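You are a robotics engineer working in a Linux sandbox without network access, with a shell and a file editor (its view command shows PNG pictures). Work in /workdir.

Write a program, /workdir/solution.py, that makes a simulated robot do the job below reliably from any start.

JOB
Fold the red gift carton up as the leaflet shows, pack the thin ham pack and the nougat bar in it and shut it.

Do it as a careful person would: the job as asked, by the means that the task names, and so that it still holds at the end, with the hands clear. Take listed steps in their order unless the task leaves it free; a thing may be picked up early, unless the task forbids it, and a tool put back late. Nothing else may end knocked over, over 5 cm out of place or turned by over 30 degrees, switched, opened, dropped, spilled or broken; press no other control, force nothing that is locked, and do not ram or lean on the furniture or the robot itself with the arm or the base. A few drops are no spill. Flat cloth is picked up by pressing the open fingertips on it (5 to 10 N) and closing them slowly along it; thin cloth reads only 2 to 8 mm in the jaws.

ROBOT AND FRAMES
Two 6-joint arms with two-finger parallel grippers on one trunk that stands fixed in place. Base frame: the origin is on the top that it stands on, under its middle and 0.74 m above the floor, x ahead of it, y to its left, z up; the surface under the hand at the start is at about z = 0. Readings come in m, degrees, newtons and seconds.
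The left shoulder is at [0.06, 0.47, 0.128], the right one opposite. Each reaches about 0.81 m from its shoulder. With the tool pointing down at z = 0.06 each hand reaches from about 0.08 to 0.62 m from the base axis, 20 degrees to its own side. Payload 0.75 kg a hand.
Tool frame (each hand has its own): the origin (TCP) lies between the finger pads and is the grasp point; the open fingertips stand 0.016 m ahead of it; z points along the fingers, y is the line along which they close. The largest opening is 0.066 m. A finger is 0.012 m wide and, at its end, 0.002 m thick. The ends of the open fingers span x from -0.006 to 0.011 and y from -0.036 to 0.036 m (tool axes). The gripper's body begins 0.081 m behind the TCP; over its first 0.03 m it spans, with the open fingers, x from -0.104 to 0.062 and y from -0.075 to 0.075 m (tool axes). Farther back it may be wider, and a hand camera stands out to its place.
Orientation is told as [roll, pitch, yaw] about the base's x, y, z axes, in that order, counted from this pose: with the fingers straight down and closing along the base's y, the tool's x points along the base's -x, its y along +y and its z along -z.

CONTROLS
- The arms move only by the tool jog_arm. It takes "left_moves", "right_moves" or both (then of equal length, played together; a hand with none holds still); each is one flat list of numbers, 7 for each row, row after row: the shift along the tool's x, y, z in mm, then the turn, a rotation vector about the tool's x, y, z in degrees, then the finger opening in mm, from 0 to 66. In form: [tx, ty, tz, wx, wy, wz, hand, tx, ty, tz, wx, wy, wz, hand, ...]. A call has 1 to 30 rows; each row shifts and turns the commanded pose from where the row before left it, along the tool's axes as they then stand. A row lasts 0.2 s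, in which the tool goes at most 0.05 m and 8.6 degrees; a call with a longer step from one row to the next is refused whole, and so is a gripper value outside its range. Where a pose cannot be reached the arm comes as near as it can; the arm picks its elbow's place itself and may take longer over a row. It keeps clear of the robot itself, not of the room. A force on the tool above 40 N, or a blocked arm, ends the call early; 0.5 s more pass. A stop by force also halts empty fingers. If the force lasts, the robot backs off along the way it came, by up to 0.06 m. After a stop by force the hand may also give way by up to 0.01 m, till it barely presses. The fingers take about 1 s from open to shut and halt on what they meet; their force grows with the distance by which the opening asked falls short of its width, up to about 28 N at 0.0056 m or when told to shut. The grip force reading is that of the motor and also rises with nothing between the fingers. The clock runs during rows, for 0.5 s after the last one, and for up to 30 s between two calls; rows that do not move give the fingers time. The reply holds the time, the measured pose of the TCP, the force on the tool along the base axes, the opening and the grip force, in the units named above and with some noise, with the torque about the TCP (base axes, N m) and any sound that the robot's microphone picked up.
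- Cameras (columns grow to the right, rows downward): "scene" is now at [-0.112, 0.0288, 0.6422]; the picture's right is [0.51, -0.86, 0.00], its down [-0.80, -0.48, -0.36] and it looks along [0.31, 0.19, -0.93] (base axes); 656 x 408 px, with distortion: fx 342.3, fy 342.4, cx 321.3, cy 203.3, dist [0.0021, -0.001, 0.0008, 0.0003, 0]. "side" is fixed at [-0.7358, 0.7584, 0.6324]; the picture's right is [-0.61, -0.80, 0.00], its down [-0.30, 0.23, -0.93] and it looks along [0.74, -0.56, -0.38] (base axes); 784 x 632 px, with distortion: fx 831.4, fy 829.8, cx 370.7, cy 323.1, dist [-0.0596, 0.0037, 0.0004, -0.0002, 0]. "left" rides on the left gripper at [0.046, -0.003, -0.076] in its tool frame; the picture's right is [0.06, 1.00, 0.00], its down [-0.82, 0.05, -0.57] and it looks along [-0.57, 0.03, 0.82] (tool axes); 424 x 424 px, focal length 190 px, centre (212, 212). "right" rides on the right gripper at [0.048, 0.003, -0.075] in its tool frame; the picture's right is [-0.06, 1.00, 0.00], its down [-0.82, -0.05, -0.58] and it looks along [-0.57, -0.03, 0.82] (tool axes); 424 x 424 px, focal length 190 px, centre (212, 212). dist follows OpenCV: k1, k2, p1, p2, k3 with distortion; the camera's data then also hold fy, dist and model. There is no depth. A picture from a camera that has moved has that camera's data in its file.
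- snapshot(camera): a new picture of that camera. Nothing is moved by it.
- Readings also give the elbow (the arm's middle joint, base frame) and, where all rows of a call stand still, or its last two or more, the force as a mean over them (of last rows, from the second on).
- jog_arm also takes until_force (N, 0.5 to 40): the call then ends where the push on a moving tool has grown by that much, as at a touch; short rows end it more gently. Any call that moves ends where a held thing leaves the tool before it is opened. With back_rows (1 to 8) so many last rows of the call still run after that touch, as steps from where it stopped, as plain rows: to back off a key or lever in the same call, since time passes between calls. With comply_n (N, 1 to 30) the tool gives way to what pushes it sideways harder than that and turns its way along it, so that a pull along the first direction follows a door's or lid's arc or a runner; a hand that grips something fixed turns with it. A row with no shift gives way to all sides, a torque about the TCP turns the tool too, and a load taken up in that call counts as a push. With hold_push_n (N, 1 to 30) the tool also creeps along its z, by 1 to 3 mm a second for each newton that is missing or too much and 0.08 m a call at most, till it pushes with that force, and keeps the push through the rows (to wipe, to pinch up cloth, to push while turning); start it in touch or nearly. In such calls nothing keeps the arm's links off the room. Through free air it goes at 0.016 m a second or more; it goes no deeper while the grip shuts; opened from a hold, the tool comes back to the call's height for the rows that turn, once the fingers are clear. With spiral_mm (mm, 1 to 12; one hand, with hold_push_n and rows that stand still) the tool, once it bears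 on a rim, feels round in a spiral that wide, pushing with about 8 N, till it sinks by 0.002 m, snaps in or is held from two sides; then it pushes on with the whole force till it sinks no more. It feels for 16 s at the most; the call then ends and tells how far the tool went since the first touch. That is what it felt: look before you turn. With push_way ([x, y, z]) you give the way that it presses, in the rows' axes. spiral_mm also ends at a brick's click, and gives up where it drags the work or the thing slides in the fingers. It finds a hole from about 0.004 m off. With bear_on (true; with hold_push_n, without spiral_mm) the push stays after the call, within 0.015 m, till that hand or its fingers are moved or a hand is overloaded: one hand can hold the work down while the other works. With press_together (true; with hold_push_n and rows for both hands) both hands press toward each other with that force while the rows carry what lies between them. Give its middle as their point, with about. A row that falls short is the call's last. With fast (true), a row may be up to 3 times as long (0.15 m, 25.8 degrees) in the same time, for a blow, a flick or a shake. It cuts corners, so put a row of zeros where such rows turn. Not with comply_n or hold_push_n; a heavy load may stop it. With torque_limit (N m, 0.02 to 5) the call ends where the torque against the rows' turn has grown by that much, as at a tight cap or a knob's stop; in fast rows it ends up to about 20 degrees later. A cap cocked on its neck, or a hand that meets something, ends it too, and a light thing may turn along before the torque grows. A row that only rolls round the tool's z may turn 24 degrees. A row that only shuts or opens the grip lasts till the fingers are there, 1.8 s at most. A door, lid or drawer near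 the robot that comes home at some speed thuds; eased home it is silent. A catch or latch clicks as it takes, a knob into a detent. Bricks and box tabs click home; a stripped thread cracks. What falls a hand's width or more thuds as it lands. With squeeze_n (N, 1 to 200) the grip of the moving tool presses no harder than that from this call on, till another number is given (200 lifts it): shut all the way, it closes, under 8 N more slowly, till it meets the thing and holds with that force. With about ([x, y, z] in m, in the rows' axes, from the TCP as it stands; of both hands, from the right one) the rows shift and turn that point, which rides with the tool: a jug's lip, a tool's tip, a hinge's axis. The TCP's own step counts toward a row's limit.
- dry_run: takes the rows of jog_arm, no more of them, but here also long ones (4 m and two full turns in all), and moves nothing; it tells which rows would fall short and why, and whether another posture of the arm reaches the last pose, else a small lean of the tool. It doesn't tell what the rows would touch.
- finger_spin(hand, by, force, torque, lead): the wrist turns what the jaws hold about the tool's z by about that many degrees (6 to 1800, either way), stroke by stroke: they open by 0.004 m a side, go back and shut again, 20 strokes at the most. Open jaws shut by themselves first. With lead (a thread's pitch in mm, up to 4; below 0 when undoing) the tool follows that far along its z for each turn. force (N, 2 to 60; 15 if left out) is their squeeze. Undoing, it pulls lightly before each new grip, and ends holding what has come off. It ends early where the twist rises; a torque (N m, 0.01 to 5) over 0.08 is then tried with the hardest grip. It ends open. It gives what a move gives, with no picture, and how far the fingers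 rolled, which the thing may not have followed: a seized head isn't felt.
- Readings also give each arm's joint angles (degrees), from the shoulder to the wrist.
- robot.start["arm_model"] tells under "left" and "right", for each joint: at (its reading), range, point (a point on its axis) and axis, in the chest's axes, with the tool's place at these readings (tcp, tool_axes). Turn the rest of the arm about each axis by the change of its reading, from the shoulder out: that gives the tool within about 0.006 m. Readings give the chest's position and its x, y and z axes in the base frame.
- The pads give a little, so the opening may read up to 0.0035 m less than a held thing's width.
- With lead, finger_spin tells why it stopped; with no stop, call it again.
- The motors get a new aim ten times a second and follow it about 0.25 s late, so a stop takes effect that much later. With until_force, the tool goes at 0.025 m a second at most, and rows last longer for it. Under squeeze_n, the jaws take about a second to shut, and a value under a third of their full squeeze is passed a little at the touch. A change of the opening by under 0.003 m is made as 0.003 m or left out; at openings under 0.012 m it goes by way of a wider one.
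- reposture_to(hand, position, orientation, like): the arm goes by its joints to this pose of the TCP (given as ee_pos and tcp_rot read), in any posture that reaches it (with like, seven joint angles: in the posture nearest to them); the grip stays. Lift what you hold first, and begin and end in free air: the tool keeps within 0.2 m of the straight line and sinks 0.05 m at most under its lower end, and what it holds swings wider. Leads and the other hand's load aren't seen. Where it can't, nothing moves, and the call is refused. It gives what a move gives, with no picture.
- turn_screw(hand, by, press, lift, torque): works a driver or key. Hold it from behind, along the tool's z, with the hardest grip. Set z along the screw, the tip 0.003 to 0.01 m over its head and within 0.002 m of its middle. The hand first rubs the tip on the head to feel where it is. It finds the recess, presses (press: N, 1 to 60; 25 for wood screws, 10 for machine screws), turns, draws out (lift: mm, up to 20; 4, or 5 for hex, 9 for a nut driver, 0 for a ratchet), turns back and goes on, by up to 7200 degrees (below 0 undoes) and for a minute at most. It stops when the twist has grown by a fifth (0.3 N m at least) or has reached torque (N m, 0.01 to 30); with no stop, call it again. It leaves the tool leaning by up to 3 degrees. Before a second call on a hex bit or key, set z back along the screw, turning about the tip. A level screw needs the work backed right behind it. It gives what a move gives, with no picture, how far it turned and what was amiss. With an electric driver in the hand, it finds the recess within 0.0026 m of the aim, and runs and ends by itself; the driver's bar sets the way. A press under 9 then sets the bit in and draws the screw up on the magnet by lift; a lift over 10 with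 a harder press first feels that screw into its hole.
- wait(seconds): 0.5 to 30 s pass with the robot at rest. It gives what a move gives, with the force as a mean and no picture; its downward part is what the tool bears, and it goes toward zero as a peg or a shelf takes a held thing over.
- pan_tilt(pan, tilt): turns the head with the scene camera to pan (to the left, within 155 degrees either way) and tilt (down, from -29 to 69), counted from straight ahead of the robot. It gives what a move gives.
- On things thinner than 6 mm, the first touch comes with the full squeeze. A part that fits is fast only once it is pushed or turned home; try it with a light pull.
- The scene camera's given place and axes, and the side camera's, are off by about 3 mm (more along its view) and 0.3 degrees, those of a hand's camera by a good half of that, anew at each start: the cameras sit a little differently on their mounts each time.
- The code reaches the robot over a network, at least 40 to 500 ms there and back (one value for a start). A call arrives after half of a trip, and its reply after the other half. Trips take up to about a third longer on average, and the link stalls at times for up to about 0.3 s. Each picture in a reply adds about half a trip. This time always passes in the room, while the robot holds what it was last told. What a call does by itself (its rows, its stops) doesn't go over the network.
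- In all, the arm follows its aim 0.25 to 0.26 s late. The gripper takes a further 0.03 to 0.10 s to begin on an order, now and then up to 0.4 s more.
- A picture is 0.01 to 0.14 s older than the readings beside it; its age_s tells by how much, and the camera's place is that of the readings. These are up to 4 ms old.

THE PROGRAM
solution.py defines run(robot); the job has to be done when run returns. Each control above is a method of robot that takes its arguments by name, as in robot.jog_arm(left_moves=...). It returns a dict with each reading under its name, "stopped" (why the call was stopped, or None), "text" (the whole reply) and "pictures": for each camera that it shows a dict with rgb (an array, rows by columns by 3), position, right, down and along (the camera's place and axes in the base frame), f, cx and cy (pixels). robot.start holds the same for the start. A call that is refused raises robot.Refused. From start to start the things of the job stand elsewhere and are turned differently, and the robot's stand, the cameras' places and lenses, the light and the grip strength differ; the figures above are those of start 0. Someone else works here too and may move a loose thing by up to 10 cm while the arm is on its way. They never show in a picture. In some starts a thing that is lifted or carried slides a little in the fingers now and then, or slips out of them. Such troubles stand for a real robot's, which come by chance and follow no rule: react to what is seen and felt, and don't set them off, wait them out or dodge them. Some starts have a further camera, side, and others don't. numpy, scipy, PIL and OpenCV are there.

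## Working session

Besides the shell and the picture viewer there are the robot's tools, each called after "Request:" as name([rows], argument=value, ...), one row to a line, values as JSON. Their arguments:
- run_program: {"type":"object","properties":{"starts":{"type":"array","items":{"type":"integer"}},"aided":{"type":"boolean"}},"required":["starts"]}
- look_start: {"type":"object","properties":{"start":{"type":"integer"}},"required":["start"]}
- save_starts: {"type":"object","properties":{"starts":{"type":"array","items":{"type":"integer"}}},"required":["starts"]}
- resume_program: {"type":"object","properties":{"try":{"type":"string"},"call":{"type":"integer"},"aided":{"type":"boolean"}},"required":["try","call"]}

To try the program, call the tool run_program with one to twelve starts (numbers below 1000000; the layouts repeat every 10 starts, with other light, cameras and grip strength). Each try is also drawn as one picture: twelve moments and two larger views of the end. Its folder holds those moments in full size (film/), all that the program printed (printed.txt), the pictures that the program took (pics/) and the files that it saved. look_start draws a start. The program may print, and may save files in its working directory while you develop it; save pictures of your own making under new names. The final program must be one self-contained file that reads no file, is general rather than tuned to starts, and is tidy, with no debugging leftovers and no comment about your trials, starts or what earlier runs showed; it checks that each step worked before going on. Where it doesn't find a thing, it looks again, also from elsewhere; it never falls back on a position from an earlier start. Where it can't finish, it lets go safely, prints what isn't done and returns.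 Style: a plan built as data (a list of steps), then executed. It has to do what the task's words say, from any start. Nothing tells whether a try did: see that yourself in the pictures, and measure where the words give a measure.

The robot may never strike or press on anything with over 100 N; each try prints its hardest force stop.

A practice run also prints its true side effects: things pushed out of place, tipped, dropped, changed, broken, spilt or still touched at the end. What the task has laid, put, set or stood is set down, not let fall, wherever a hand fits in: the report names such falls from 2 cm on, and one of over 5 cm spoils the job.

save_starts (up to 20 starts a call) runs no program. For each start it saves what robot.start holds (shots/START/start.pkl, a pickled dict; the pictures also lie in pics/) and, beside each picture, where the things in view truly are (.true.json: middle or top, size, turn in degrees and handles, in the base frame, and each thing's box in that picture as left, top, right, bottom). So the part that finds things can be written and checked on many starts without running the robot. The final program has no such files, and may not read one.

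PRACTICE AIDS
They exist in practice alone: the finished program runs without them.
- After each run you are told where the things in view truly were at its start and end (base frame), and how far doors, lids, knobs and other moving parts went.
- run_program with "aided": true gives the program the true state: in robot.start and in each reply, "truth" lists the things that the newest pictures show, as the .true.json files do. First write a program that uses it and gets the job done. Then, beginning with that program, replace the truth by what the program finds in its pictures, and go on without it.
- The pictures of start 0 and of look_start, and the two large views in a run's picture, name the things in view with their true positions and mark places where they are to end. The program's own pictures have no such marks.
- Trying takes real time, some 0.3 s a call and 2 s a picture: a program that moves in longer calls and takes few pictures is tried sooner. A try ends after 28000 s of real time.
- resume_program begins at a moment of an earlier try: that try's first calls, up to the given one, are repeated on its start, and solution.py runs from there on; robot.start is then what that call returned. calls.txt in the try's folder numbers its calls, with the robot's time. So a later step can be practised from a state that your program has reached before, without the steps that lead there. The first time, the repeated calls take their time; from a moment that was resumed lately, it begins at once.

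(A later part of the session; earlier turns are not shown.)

```bash
cd /workdir; cat src/b_vision.py
```

```text
# ---------------------------------------------------------------- pictures

CARD_REDNESS, GREY_REDNESS = 0.27, 0.065


def tones(rgb):
    """Brightness and redness, weighted so that the two tell about as much."""
    red, green = rgb[..., 0], rgb[..., 1]
    return np.dstack([0.3 * green, 200 * (red - green) / (red + green + 10)])


class Picture:
    """A picture, balanced on the table's colour, with the place of its camera."""

    def __init__(self, data):
        self.position = 1000 * np.array(data["position"])
        self.axes = Rotation.from_matrix(np.column_stack([data[k] for k in ("right", "down", "along")])).as_matrix()
        self.focal = np.array([data["f"], data.get("fy", data["f"])])
        self.centre = np.array([data["cx"], data["cy"]])
        self.distortion = data.get("dist", np.zeros(5))
        self.rgb = cv2.GaussianBlur(data["rgb"].astype(np.float32), (0, 0), 0.7)
        red, green = self.rgb[..., 0], self.rgb[..., 1]
        redness = (red - green) / (red + green + 10)
        wood = (redness > 0.07) & (redness < 0.22) & (green > 50) & (red < 240)
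        ratio = np.median(red[wood] / green[wood]) if wood.mean() > 0.02 else 1.32
        burnt = red > 245
        red *= 1.32 / ratio
        self.excess = red - 1.32 * green
        redness = (red - green) / (red + green + 10)
        self.tones = tones(self.rgb)
        self.card = (redness > CARD_REDNESS).astype(np.float32)
        self.wood = ((redness > GREY_REDNESS) & (redness <= CARD_REDNESS)).astype(np.float32)
        bare = (redness > GREY_REDNESS) | (green > 140)
        self.clear = (bare & (redness <= CARD_REDNESS) & ~(burnt & (redness > 0.18))).astype(np.float32)

    def moved(self, shift, twist, pivot):
        """The same picture with its camera turned about a point and shifted."""
        picture, rotation = copy(self), turn(*twist)
        picture.position = pivot + rotation @ (self.position - pivot) + shift
        picture.axes = rotation @ self.axes
        return picture

    def project(self, points):
        seen = (points - self.position) @ self.axes
        x, y = np.moveaxis(np.clip(seen[..., :2] / np.maximum(seen[..., 2:], 5), -8, 8), -1, 0)
        k1, k2, p1, p2, k3 = self.distortion
        r = np.minimum(x * x + y * y, 3)
        gain = 1 + r * (k1 + r * (k2 + r * k3))
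        return self.centre + self.focal * np.stack([x * gain + 2 * p1 * x * y + p2 * (r + 2 * x * x),
                                                    y * gain + 2 * p2 * x * y + p1 * (r + 2 * y * y)], -1)

    def from_above(self, layer, middle, yaw, half, step):
        """A layer of the picture as it lies on a level plane round `middle`."""
        grid = np.meshgrid(np.arange(-half[0], half[0] + 0.01, step), np.arange(-half[1], half[1] + 0.01, step), [0.0])
        pixels = self.project(np.stack(grid, -1)[:, :, 0] @ turn(z=yaw).T + middle)
        return sample(layer, pixels)


def sample(layer, pixels):
    return cv2.remap(layer, pixels.astype(np.float32), None, cv2.INTER_LINEAR)


def overlap(image, template):
    return cv2.matchTemplate(image, template, cv2.TM_CCORR)


def likeness(image, template):
    """Correlation with the template, marked down where the pattern is much fainter."""
    strength = cv2.matchTemplate(image, template, cv2.TM_CCOEFF) / np.sum((template - template.mean((0, 1))) ** 2)
    return cv2.matchTemplate(image, template, cv2.TM_CCOEFF_NORMED) * np.clip(strength / 0.6, 0, 1)


def search(picture, layer, template, step, middle, reach, yaws, match):
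    """Score and place (x, y, yaw) of the best match of a template seen from above."""
    reach = step * np.ceil(reach / step)
    half = reach + step * (np.array(template.shape[1::-1]) - 1) / 2
    best = (-np.inf, None)
    for yaw in yaws:
        _, score, _, peak = cv2.minMaxLoc(match(picture.from_above(layer, middle, yaw, half, step), template))
        if score > best[0]:
            spot = middle[:2] + turn(z=yaw)[:2, :2] @ (step * np.array(peak) - reach)
            best = score, np.array([*spot, wrap(yaw)])
    return best


# ---------------------------------------------------------------- the carton

CARD = 3.0
MIDDLE = np.array([0.0, 45.0, 0.0])     # of the flat blank


def lay_out_panels():
    """Each panel's parent, a point and the axis of its hinge, and its outline on the flat blank."""
    def whole(half):
        return half + [(-x, y) for x, y in reversed(half)]

    panels = {
        "floor": (None, (0, 43.5), (-1, 0), whole([(85.6, -43.5), (85.6, 43.5)])),
        "front": ("floor", (0, -43.5), (-1, 0),
                  whole([(3, -86), (8.5, -90), (11, -96.4), (82.3, -96.4), (82.3, -43.5)])),
        "back": (None, (0, 43.5), (1, 0), whole([(82.3, 43.5), (82.3, 96.5)])),
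        "lid": ("back", (0, 96.5), (1, 0), whole([(74.3, 96.5), (74.3, 180.3)])),
        "tuck": ("lid", (0, 180.3), (1, 0),
                 whole([(69.8, 180.3), (69.8, 206), (68.2, 213), (64.5, 219.5), (57, 225.5), (45, 228)])),
    }
    ear = [(82.3, 47), (118, 47), (122.2, 52), (122.2, 78.5), (97, 93.8), (82.3, 95)]
    wing = [(74.3, 99), (82.8, 101), (90.8, 104.5), (98.5, 110.5), (108.5, 120.8), (118.5, 135.5),
            (118.3, 158.8), (74.3, 174.5)]
    for hand, side in SIDE.items():
        for name, parent, outline in (
                ("front ear", "front", [(x, -y) for x, y in ear]), ("back ear", "back", ear), ("wing", "lid", wing),
                ("outer wall", "floor", [(85.6, -45), (138.7, -45), (138.7, 45), (85.6, 45)]),
                ("wall top", f"{hand} outer wall", [(138.7, -41), (145.5, -41), (145.5, 41), (138.7, 41)]),
                ("inner wall", f"{hand} wall top", [(145.5, -41), (196.8, -37.8), (196.8, 37.8), (145.5, 41)])):
            panels[f"{hand} {name}"] = (parent, (side * outline[0][0], 0), (0, -side),
                                        [(side * x, y) for x, y in outline])
    return panels


PANELS = lay_out_panels()
PLACE = ("x", "y", "yaw")
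SPREADS = {"x": 6, "y": 6, "yaw": 3, "front": 2, "back": 4, "lid": 8, "tuck": 8, "left wing": 5, "right wing": 5}
FAIR_FIT, GOOD_FIT = 0.6, 0.75
CAMERA = ("shift x", "shift y", "shift z", "twist x", "twist y", "twist z")


def flat_blank(place):
    """A shape: the carton's place, the angle at each panel's hinge, and a correction of the camera."""
    return {**dict.fromkeys((*PANELS, *CAMERA), 0.0), **dict(zip(PLACE, place))}


def place_of(shape):
    return np.array([shape[key] for key in PLACE])


def rim(outline):
    """Points along an outline, each with a second one a millimetre farther out."""
    corners = np.array(outline, float)
    edges = np.roll(corners, -1, 0) - corners
    sense = np.sign(np.sum(corners[:, 0] * edges[:, 1] - corners[:, 1] * edges[:, 0]))
    points = []
    for corner, edge in zip(corners, edges):
        length = np.linalg.norm(edge)
        count, along = int(length / 5) + 1, edge / length
        for share in (np.arange(count) + 0.5) / count:
            points.append(corner + share * edge + [[0, 0], [sense * along[1], -sense * along[0]], along])
    return np.array(points)


RIMS = {name: rim(panel[3]) for name, panel in PANELS.items()}


def faces(shape, picture, outlines):
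    """Where the given points of each panel lie, on the face that looks toward the camera."""
    poses, found = {None: (turn(z=shape["yaw"]), np.array([shape["x"], shape["y"], 0.0]))}, []
    for name, (parent, point, axis, _) in PANELS.items():
        rotation, origin = poses[parent]
        hinge, pivot = turn(axis[0] * shape[name], axis[1] * shape[name]), np.array([*point, CARD / 2])
        rotation, origin = poses[name] = rotation @ hinge, origin + rotation @ (pivot - hinge @ pivot)
        upper = rotation[:, 2] @ (picture.position - origin) > CARD / 2
        found.append(outlines[name] @ rotation[:, :2].T + origin + rotation[:, 2] * CARD * upper)
    return found


def silhouette(shape, picture, scale=1):
    mask = np.zeros(np.multiply(picture.card.shape, scale), np.uint8)
    for face in faces(shape, picture, {name: np.array(panel[3]) for name, panel in PANELS.items()}):
        cv2.fillPoly(mask, [np.round(8 * scale * picture.project(face)).astype(np.int32)], 1, shift=3)
    return mask


def agreement(shape, picture):
    """Card less bare table within the shape's silhouette, in square millimetres."""
    pixel = np.linalg.norm(picture.position - [shape["x"], shape["y"], 0]) / picture.focal[0]
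    return pixel ** 2 * np.sum(silhouette(shape, picture) * (picture.card - picture.clear))


def corrected(picture, shape):
    change = np.array([shape[key] for key in CAMERA])
    return picture.moved(change[:3], change[3:], picture.position)


def find_edges(shape, picture, reach):
    """For the rim points on the silhouette: index, normal, and the nearest edge of red card.

    Also gives how many of them aren't hidden by a hand.
    """
    picture = corrected(picture, shape)
    points = np.concatenate(faces(shape, picture, RIMS))
    at, outward, along = np.moveaxis(picture.project(points), 1, 0)
    normal = (along - at) @ [[0, -1], [1, 0]]
    normal /= np.linalg.norm(normal, axis=1, keepdims=True) + 1e-9
    normal *= np.sign(np.sum(normal * (outward - at), 1, keepdims=True))
    scale = 4
    inside = sample(silhouette(shape, picture, scale).astype(np.float32),
                    scale * (at[:, None] + normal[:, None] * np.array([-3, -1.5, 0.6, 2, 4])[:, None]))
    chosen = np.flatnonzero((inside[:, :2].min(1) > 0.5) & (inside[:, 2:].max(1) < 0.5))
    if len(chosen) == 0:
        return chosen, normal[chosen], at[chosen], 0
    at, normal = at[chosen], normal[chosen]
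    steps = np.arange(-reach, reach + 0.1, 0.5)

    def profile(layer, shift):
        return sample(layer, at[:, None] + normal[:, None] * (steps[:, None] + shift))

    fall = profile(picture.excess, -1) - profile(picture.excess, 1)
    likely = fall * (profile(picture.card, -2) > 0.5) * (profile(picture.clear, 3) + profile(picture.clear, 4) > 1)
    likely[:, 1:-1] *= fall[:, 1:-1] >= np.maximum(fall[:, :-2], fall[:, 2:])
    peak = np.argmax((likely * np.exp(-(steps / reach / 1.5) ** 2))[:, 1:-1], 1) + 1
    rows = np.arange(len(peak))
    before, top, after = (fall[rows, peak + i] for i in (-1, 0, 1))
    good = likely[rows, peak] > 6
    offset = steps[peak] + 0.25 * (before - after) / np.minimum(before - 2 * top + after, -1e-6)
    known = picture.card + picture.clear
    in_view = np.minimum(profile(known, -2), profile(known, 4))[:, len(steps) // 2] > 0.9
    return chosen[good], normal[good], (at + normal * offset[:, None])[good], np.sum(in_view | good)


def fit(shape, pictures, spreads, reaches=(7, 4, 2.5, 2)):
    """Fit the figures named in `spreads` to the carton's outline.

    Gives the new shape, the number of rim points that lie on an edge, and their share
    of those in view.
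    """
    def changed(steps):
        return {**shape, **{key: shape[key] + step * spreads[key] for key, step in zip(spreads, steps)}}

    def misses(steps):
        trial, found = changed(steps), []
        for picture, (chosen, normal, edge, _) in zip(pictures, edges):
            picture = corrected(picture, trial)
            points = np.concatenate(faces(trial, picture, RIMS))[chosen, 0]
            found.append(np.sum((picture.project(points) - edge) * normal, 1))
        return np.concatenate(found)

    steps = np.zeros(len(spreads))
    for reach in reaches:
        edges = [find_edges(changed(steps), picture, reach) for picture in pictures]
        for _ in range(3):
            miss = misses(steps)
            slopes = np.array([(misses(steps + 0.01 * unit) - miss) / 0.01 for unit in np.eye(len(steps))])
            weighted = slopes / (1 + (4 * miss / reach) ** 2)
            steps -= np.linalg.solve(weighted @ slopes.T + np.eye(len(steps)), weighted @ miss + steps)
    on_edge = np.sum(np.abs(misses(steps)) < 1)
    return changed(steps), on_edge, on_edge / max(1, sum(edge[3] for edge in edges))


def fit_carton(shape, pictures, loose):
    """How well the carton fits near `shape`, and its shape; each hinge in `loose` may be at any of its angles."""
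    for hinge, angles in loose.items():
        angle = max(angles, key=lambda angle: sum(agreement({**shape, hinge: angle}, p) for p in pictures)
                    - 2 * abs(angle - shape[hinge]))
        shape = {**shape, hinge: angle}
    shape, points, share = fit(shape, pictures, {**SPREADS, **dict.fromkeys(loose, 8)})
    return share * (points > 45), shape


def find_carton(shape, picture, reach, turning, step=5.0):
    """The shape shifted by up to `reach` and turned by up to `turning` to where it fits best."""
    middle, best = np.array([shape["x"], shape["y"], CARD]), (-np.inf, None)
    for yaw in shape["yaw"] + np.arange(-turning, turning + 1, 5):
        mask = silhouette({**shape, "yaw": yaw}, picture).astype(np.float32)
        template = picture.from_above(mask, middle, 0, (280, 280), step)
        score, spot = search(picture, picture.card - picture.clear, template, step, middle, reach, [0], overlap)
        if score > best[0]:
            best = score, {**shape, "x": spot[0], "y": spot[1], "yaw": wrap(yaw)}
    return best[1]


# ---------------------------------------------------------------- the goods

@dataclass(frozen=True)
class Goods:
    """A thing to pack: its size, and its top as coloured patches (x from, x to, y from, y to)."""
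    name: str
    size: tuple
    patches: tuple

    def template(self, step, margin):
        half = step * np.round((np.array(self.size[:2]) / 2 + margin) / step)
        x, y = np.meshgrid(np.arange(-half[0], half[0] + 0.01, step / 4), np.arange(-half[1], half[1] + 0.01, step / 4))
        image = np.full((*x.shape, 3), (100, 76, 56), np.float32)
        for (x0, x1, y0, y1), colour in self.patches:
            image[(x > x0) & (x < x1) & (y > y0) & (y < y1)] = colour
        return tones(cv2.GaussianBlur(image, (0, 0), 3)[::4, ::4])

    def find(self, picture, middle, reach, yaws, step, margin=8):
        """Score and place of the best likeness round `middle`, a point at the height of its top."""
        return search(picture, picture.tones, self.template(step, margin), step, np.array(middle, float), reach, yaws,
                      likeness)


HAM = Goods("ham pack", (110, 38, 17), (((-55, 55, -18, 18), (135, 55, 55)), ((-53, 53, 12, 18), (195, 175, 150)),
                                        ((-24, 12, -14, 12), (55, 50, 45))))
NOUGAT = Goods("nougat bar", (115, 34, 16), (((-57, 57, -17, 17), (205, 195, 170)),
                                             ((-57, -27, -17, 17), (55, 100, 55)), ((-18, 51, -9, 11), (175, 145, 125))))
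```

```bash
cd /workdir; cat src/c_cell.py src/d_table.py
```

```text
# ---------------------------------------------------------------- arms and cameras together

SCENE = "scene"
WORK_PLACE = np.array([300.0, 0.0, -88.0])
LOOKOUTS = (((230, -40, 260), aim(0, 15, 0)), ((450, -20, 230), aim(-90, 5, -90)), ((250, -130, 240), aim(0)))


class Cell(Rig):
    """The arms, the cameras with their calibration, and what is known of the carton."""

    def __init__(self, robot):
        super().__init__(robot)
        self.mounts = {}
        for hand, arm in self.arms.items():
            tip, axes = arm.read_pose(robot.start)
            picture = Picture(robot.start["pictures"][hand])
            self.mounts[hand] = axes.T @ (picture.position - tip), axes.T @ picture.axes
        self.camera_errors = {camera: np.zeros(6) for camera in (LEFT, RIGHT, SCENE)}
        self.shape = None                   # the carton as it was last seen
        self.folds = {}                     # the angles that its hinges are taken to have
        self.holds = dict.fromkeys(SIDE)    # where each hand holds it down
        self.places = {}                    # where the goods were last seen

    def camera_pose(self, hand, q, error):
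        tip, axes = forward(hand, q)
        offset, mount = self.mounts[hand]
        return tip + axes @ (offset + error[:3]), axes @ turn(*error[3:]) @ mount

    def picture(self, camera):
        """A new picture, with its camera where calibration puts it."""
        picture = Picture(self.robot.snapshot(camera=camera)["pictures"][camera])
        error = self.camera_errors[camera]
        if camera == SCENE:
            return picture.moved(error[:3], error[3:], picture.position)
        arm, (offset, mount) = self.arms[camera], self.mounts[camera]
        axes = picture.axes @ mount.T
        read = arm.read_joints(self.reading)
        joints = inverse(camera, picture.position - axes @ offset, axes)
        picture.joints = read if joints is None else joints
        picture.position, picture.axes = self.camera_pose(camera, picture.joints + arm.offset, error)
        return picture

    def look(self, loose=None, cameras=(SCENE,)):
        """Find the carton anew, and let waypoints count from it; each hinge in `loose` may be at any of its angles."""
        shape = {**flat_blank(place_of(self.shape)), **self.folds}
        if shape["back"] < 30 and not any(spot and spot.on_floor for spot in self.holds.values()):
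            shape.update(floor=shape["back"], back=0)       # it rests on the lid, with the floor in the air
        pictures = [self.picture(camera) for camera in cameras]
        loose = loose or {}
        all_loose = {**{hinge: shape[hinge] + np.arange(-100, 41, 10) for hinge in PANELS if hinge in self.folds}, **loose}
        share, found = fit_carton(shape, pictures, loose)
        for reach, turning, hinges in ((0, 0, all_loose), (150, 45, loose), (150, 45, all_loose), (300, 180, loose)):
            if share < GOOD_FIT:
                start = find_carton(shape, pictures[0], reach, turning)
                share, found = max((share, found), fit_carton(start, pictures, hinges), key=lambda result: result[0])
        if share < FAIR_FIT:
            raise Failed("the carton isn't seen in the shape that it should have")
        self.shape = found
        self.use_carton_frame()
        return found

    def use_carton_frame(self):
        self.use_frame(place_of(self.shape), mirrored=True)

    def park(self, hand):
        """Take a hand that is in free air up and out to its own side."""
        self.use_frame(WORK_PLACE, mirrored=True)
        tip, _ = self.pose(hand)
        self.move(hand, To((*tip[:2], max(tip[2], 110)), push=(0, 0, 0)), To((340, 10, 190), aim(0, 15, 0), free=True))
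        if self.shape:
            self.use_carton_frame()

    def survey(self):
        """Pictures of the whole table, one after another: the head's, then the hands' from above."""
        yield self.picture(SCENE)
        for hand in SIDE:
            for point, axes in LOOKOUTS:
                self.use_frame(WORK_PLACE, mirrored=True)
                self.move(hand, To(point, axes, OPEN, free=True), To(seconds=0.4))
                picture = self.picture(hand)
                self.park(hand)
                yield picture


# ---------------------------------------------------------------- finding the blank, and calibration

# Views of the flat blank: the camera's side, the hand's lean, where it leans, the distance.
VIEWS = ((90, 25, -60, 240), (90, 20, 60, 240), (45, 40, -45, 230), (0, 35, 45, 250), (0, 50, 0, 270),
         (-60, 40, -45, 280), (-90, 55, 25, 260), (-110, 50, 0, 300), (-120, 25, -60, 300))
SIGHT = np.array([-0.28, 0.0, 0.96])    # the hand camera's best line of sight, in the tool's axes


def find_blank(cell, attempt):
    cell.robot.pan_tilt(pan=0, tilt=58)
    cell.anchor()
    for hand in SIDE:
        cell.park(hand)
    for picture in cell.survey():
        share, shape = fit_carton(find_carton(flat_blank((250, 0, 0)), picture, 400, 180), [picture], {})
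        if share > FAIR_FIT:
            cell.shape = shape
            return
    raise Failed("the flat carton isn't seen")


def sight_blank(cell, hand, views):
    """Joint angles, and the camera's place and axes in the blank's frame, for each view in reach."""
    blank = flat_blank(place_of(cell.shape))
    middle = on_table(place_of(blank), MIDDLE)
    outward = SIDE[hand] * (SHOULDER[hand] + [200, 0, 0] - middle)
    cell.use_frame((*middle[:2], azimuth(outward)), mirrored=True)
    sightings = []
    for camera, lean, toward, distance in views:
        axes = aim(camera, lean, toward)
        tip = [20, -10, 0] - axes @ (distance * SIGHT + cell.mounts[hand][0])
        wrist = cell.to_base(hand, tip - 215 * axes[:, 2], axes)[0]
        ways = To(tip, axes, OPEN, free=True), To(seconds=0.4)
        if wrist[0] > 480 or np.linalg.norm((wrist - SHOULDER[hand])[:2]) < 130 or not cell.can_move(hand, *ways):
            continue
        cell.move(hand, *ways)
        picture = cell.picture(hand)
        shape, points, share = fit(find_carton(blank, picture, 70, 10), [picture],
                                   dict(zip(CAMERA, (15, 15, 15, 4, 4, 4))), (20, 12, 7, 4, 2.5, 2))
        if points > 100 and share > 0.7:
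            seen, rotation = corrected(picture, shape), turn(z=-shape["yaw"])
            sightings.append((picture.joints, rotation @ (seen.position - on_table(place_of(shape))),
                              rotation @ seen.axes))
    cell.park(hand)
    return sightings


def calibrate(cell, attempt, views, least):
    """Find the joints' offsets and the cameras' errors from views of the flat blank."""
    before = place_of(cell.look())
    sightings = {hand: sight_blank(cell, hand, views) for hand in SIDE}
    picture = cell.picture(SCENE)
    if max(apart(place_of(cell.look()), before)) > 2 or min(map(len, sightings.values())) < least:
        raise Failed("too few steady views of the blank")
    arm_spreads = [3, 3, 3, 3, 3, 3, 2, 2, 2, 0.2, 0.2, 0.2]
    spreads = np.array([4, 4, 0.5, *arm_spreads, *arm_spreads])

    def misses(steps):
        figures, found = steps * spreads, [steps]
        place = before + figures[:3]
        for hand, errors in zip(SIDE, figures[3:].reshape(2, 12)):
            for joints, position, axes in sightings[hand]:
                model_position, model_axes = cell.camera_pose(hand, joints + errors[:6], errors[6:])
                position, axes = on_table(place, position), turn(z=place[2]) @ axes
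                found += [(position - model_position + (axes - model_axes) @ [0, -60, 170]) / 0.7,
                          turn_vector(axes @ model_axes.T) / 0.2]
        return np.concatenate(found)

    result = least_squares(misses, np.zeros(len(spreads)), loss="soft_l1", f_scale=2)
    if np.median(np.abs(result.fun[len(spreads):])) > 2:
        raise Failed("the views of the blank don't agree")
    figures = result.x * spreads
    for hand, errors in zip(SIDE, figures[3:].reshape(2, 12)):
        arm = cell.arms[hand]
        arm.q, arm.offset, cell.camera_errors[hand] = arm.q + errors[:6] - arm.offset, errors[:6], errors[6:]
    cell.shape = flat_blank(before + figures[:3])
    shape, _, _ = fit(cell.shape, [picture], dict(zip(CAMERA, (3, 3, 4, 0.3, 0.3, 0.3))))
    cell.camera_errors[SCENE] = cell.camera_errors[SCENE] + [shape[key] for key in CAMERA]
    cell.use_carton_frame()


# ---------------------------------------------------------------- handling the goods

GRIP_HEIGHT = 8.0
GENTLE, FIRM = 5, 200                   # the grip's squeeze
ALL_YAWS = range(0, 360, 10)
SPARE_PLACES = {LEFT: ((90, 255, 90), (280, 490, 90), (330, 560, 0), (40, 190, 90)),
                RIGHT: ((90, -255, 90), (30, -190, 90))}
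GOODS_AREA = ((-60, -420, 0), (450, -420, 0), (500, 0, 0), (450, 420, 0), (450, 720, 0), (-60, 720, 0))
# Ways to take a thing that lies near an arm's base: lean, shift along the thing, and twist.
GRASPS = ((0, 0, 0), (20, 0, 0), (25, 20, 0), (30, 25, 15), (30, 25, -15), (35, 35, 25), (35, 35, -25))


def hand_for(place):
    return LEFT if place[1] > 0 else RIGHT


def goods_picture(cell, picture):
    """The picture with bare table where the carton is, and beyond where goods can lie."""
    picture, corners = copy(picture), np.array(GOODS_AREA, float)
    border = np.concatenate([np.linspace(a, b, 20) for a, b in zip(corners, np.roll(corners, -1, 0))])
    area = cv2.fillPoly(np.zeros(picture.card.shape, np.uint8), [picture.project(border).astype(np.int32)], 1)
    hidden = cv2.dilate(silhouette(cell.shape, picture), np.ones((3, 3), np.uint8)) >= area
    picture.tones = np.where(hidden[..., None], np.median(picture.tones[picture.wood > 0], 0), picture.tones)
    return picture


def locate(cell, goods):
    """Look the table over for a thing."""
    for picture in cell.survey():
        score, place = goods.find(goods_picture(cell, picture), (200, 100, goods.size[2]), 520, ALL_YAWS, 4)
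        if score > 0.58:
            cell.places[goods] = place
            return place
    raise Failed(f"the {goods.name} isn't seen")


def camera_side(hand, place):
    """The camera's side for jaws across a thing, with the gripper's long side away from the head's mast."""
    home = azimuth(SHOULDER[hand][:2] - place[:2])
    camera = home + wrap(2 * (place[2] - home)) / 2
    return camera + 180 * (np.linalg.norm(on_table((*place[:2], camera), (-100, 0, 0))) < 85)


def grasp_for(cell, hand, place, attempt):
    """The spot on the table, the tool's axes and their lean with which the hand has room to take a thing."""
    camera = camera_side(hand, place)
    margin = on_table((0, 0, azimuth(SHOULDER[hand] - place)), (6, 0, 0))
    cell.move(hand, To((*place[:2], 100), aim(camera), free=True))
    for lean, shift, twist in GRASPS[attempt // 2:]:
        spot, axes = on_table((*place[:2], camera), (-shift, 0, 0))[:2], aim(camera + twist) @ turn(y=lean)
        if cell.has_room(hand, margin + (*spot, 0), axes):
            return spot, axes, turn(y=lean)
    raise Failed(f"the {hand} hand has no room at {place[:2].round()}")


def look_down_at(cell, hand, goods):
    """Where the hand's camera shows a thing, near where it was last seen."""
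    picture = goods_picture(cell, cell.picture(hand))
    _, place = goods.find(picture, (*cell.places[goods][:2], goods.size[2]), 60, ALL_YAWS, 4)
    score, place = goods.find(picture, (*place[:2], goods.size[2]), 8, place[2] + np.arange(-8, 9, 2), 1)
    if score < 0.55:
        raise Failed(f"the {goods.name} isn't where it was")
    cell.places[goods] = place
    return place


def pick(cell, goods, attempt):
    """Take a thing up from where it was last seen. Gives the hand that has it, and that hand's lean."""
    place = cell.places[goods]
    hand = hand_for(place)
    cell.use_frame()
    cell.move(hand, To((*place[:2], 100), aim(camera_side(hand, place)), OPEN, free=True), To(seconds=0.4))
    place = look_down_at(cell, hand, goods)
    spot, axes, lean = grasp_for(cell, hand, place, attempt)
    cell.move(hand, To((*spot, 70), axes, free=True), To((*spot, 28)), To(seconds=0.4))
    if max(apart(look_down_at(cell, hand, goods), place)) > 8:
        raise Failed(f"the {goods.name} has been moved")
    cell.move(hand, To((*spot, GRIP_HEIGHT), speed=60))
    cell.move(hand, To(gap=0, seconds=2), squeeze_n=GENTLE)
    check_grip(cell, hand, goods)
    cell.move(hand, To((*spot, 40), speed=80), carrying=True)
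    return hand, lean


def check_grip(cell, hand, goods):
    if abs(cell.width(hand) - goods.size[1]) > 6:
        raise Failed(f"the {goods.name} isn't in the hand")


def let_go_of(cell, hand):
    cell.arms[hand].gap = min(OPEN, cell.width(hand) + 7)
    cell.move(hand, To(seconds=0.8), squeeze_n=FIRM)


def room_round(cell, place):
    """How far a thing at `place` is from the blank's way to the work place and from the hands at work."""
    start = place_of(cell.shape)
    outline = on_table(start, np.pad(np.concatenate(list(RIMS.values()))[:, 0], ((0, 0), (0, 1))))[:, :2]
    swept = outline + np.linspace(0, 1, 8)[:, None, None] * (TURNING_PLACE - on_table(start, PIVOT))[:2]
    to_hands = max(150 - place[0], abs(place[1]) - 400) + 30
    return min(np.linalg.norm(swept - place[:2], axis=-1).min() - 40,
               np.linalg.norm(TURNING_PLACE[:2] - place[:2]) - 260, to_hands)


def put_aside(cell, attempt, goods):
    """Move a thing out of the way of the work, if it lies in it."""
    cell.look()
    place = locate(cell, goods)
    if room_round(cell, place) > 45:
        return
    picture = goods_picture(cell, cell.picture(SCENE))

    def merit(spot):
        bare = picture.from_above(picture.wood, (*spot[:2], 0), spot[2], (65, 35), 5).mean()
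        return min(room_round(cell, spot), 50) + 200 * min(bare, 0.9)

    spot = np.array(max(SPARE_PLACES[hand_for(place)], key=merit), float)
    if apart(spot, place)[0] < 25:
        return
    hand, lean = pick(cell, goods, attempt)
    cell.move(hand, To((*spot[:2], 40), aim(camera_side(hand, spot)) @ lean, free=True), carrying=True)
    cell.move(hand, To((*spot[:2], GRIP_HEIGHT - 1), speed=50), carrying=True)
    check_grip(cell, hand, goods)
    let_go_of(cell, hand)
    cell.move(hand, To((*spot[:2], 30), speed=80))
    cell.park(hand)
    if apart(locate(cell, goods), spot)[0] > 50:
        raise Failed(f"the {goods.name} isn't where it was put")


# ---------------------------------------------------------------- sliding the blank to the work place

SLACK = (0, 0, 0)
TURNING_PLACE = np.array([310.0, 0.0, 0.0])
PIVOT = np.array([0.0, 25.0, 0.0])
HANDLES = (((172, 0), (-172, 0)), ((0, 205), (0, -70)), ((100, -68), (-92, 145)), ((-100, -68), (92, 145)))
SECTOR = 60             # how far round from its own side a hand may go
DRAG_FORCE, TABLE_FRICTION = 7, 0.45
SLIP = 1.1              # the fingertips go farther than the card


def touch_down(cell, hand, point):
    """Set the shut fingertips on the flat blank."""
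    home = azimuth(SHOULDER[hand] - point)
    cell.move(hand, To((*point[:2], 45), aim(home, 15, home), 0, free=True), To((*point[:2], 13)),
              To((*point[:2], CARD + 1.5), speed=40), To(push=(0, 0, -DRAG_FORCE), seconds=0.4))


def drag(cell, hand, points):
    """With the fingertips on the card, take it along through the points, feeling its height anew for each."""
    for point in points:
        tip, _ = cell.pose(hand)
        push = on_table((0, 0, azimuth(point - tip)), (TABLE_FRICTION * DRAG_FORCE, 0, -DRAG_FORCE))
        cell.move(hand, To(tip, push=push), To((*point[:2], tip[2]), speed=70))


def stages(start, end):
    return np.linspace(start, end, int(np.linalg.norm(end - start) / 60) + 2)[1:]


def lift_off(cell, hand):
    cell.use_frame()
    cell.move(hand, To(push=SLACK), To(cell.pose(hand)[0] + (0, 0, 30), speed=80))
    cell.park(hand)


def draw_blank(cell, pivot, goal):
    hand = hand_for(pivot + goal)
    touch_down(cell, hand, pivot)
    drag(cell, hand, stages(pivot, pivot + SLIP * (goal - pivot)))
    lift_off(cell, hand)
    cell.shape = flat_blank(place_of(cell.shape) + goal - pivot)


def turn_blank(cell, pivot, goal, angle):
    """With a hand on either side, walk the blank round by as much of the angle as the arms can."""
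    options = []
    for pair in HANDLES:
        levers = sorted((on_table(place_of(cell.shape), (*handle, 0)) - pivot for handle in pair), key=lambda v: -v[1])
        bearing = azimuth(levers[0] - levers[1]) - 90
        if abs(bearing) < SECTOR:
            step = np.clip(bearing + SLIP * angle, -SECTOR, SECTOR) - bearing
            options.append((abs(step) + np.linalg.norm(levers[0] - levers[1]) / 40, levers, step))
    _, levers, step = max(options, key=lambda option: option[0])
    for hand, lever in zip(SIDE, levers):
        touch_down(cell, hand, pivot + lever)
    for share in np.linspace(0, 1, int(abs(step) / 14) + 2)[1:]:
        for hand, lever in zip(SIDE, levers):
            drag(cell, hand, [pivot + share * (goal - pivot) + turn(z=share * step) @ lever])
    for hand in SIDE:
        lift_off(cell, hand)
    yaw = cell.shape["yaw"] + step / SLIP
    cell.shape = flat_blank((*(goal - turn(z=yaw) @ PIVOT)[:2], yaw))


def slide_blank(cell, attempt):
    """Draw and turn the blank with the fingertips to where both hands can work on it."""
    for _ in range(12):
        place = place_of(cell.look())
        pivot, angle = on_table(place, PIVOT), wrap(WORK_PLACE[2] - place[2])
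        goal = TURNING_PLACE if abs(angle) > 25 else on_table(WORK_PLACE, PIVOT)
        cell.use_frame()
        if np.linalg.norm(goal - pivot) > (40 if abs(angle) > 3 else 12):
            draw_blank(cell, pivot, goal)
        elif abs(angle) > 3:
            turn_blank(cell, pivot, goal, angle)
        else:
            return
    raise Failed("the blank doesn't come to the work place")
```

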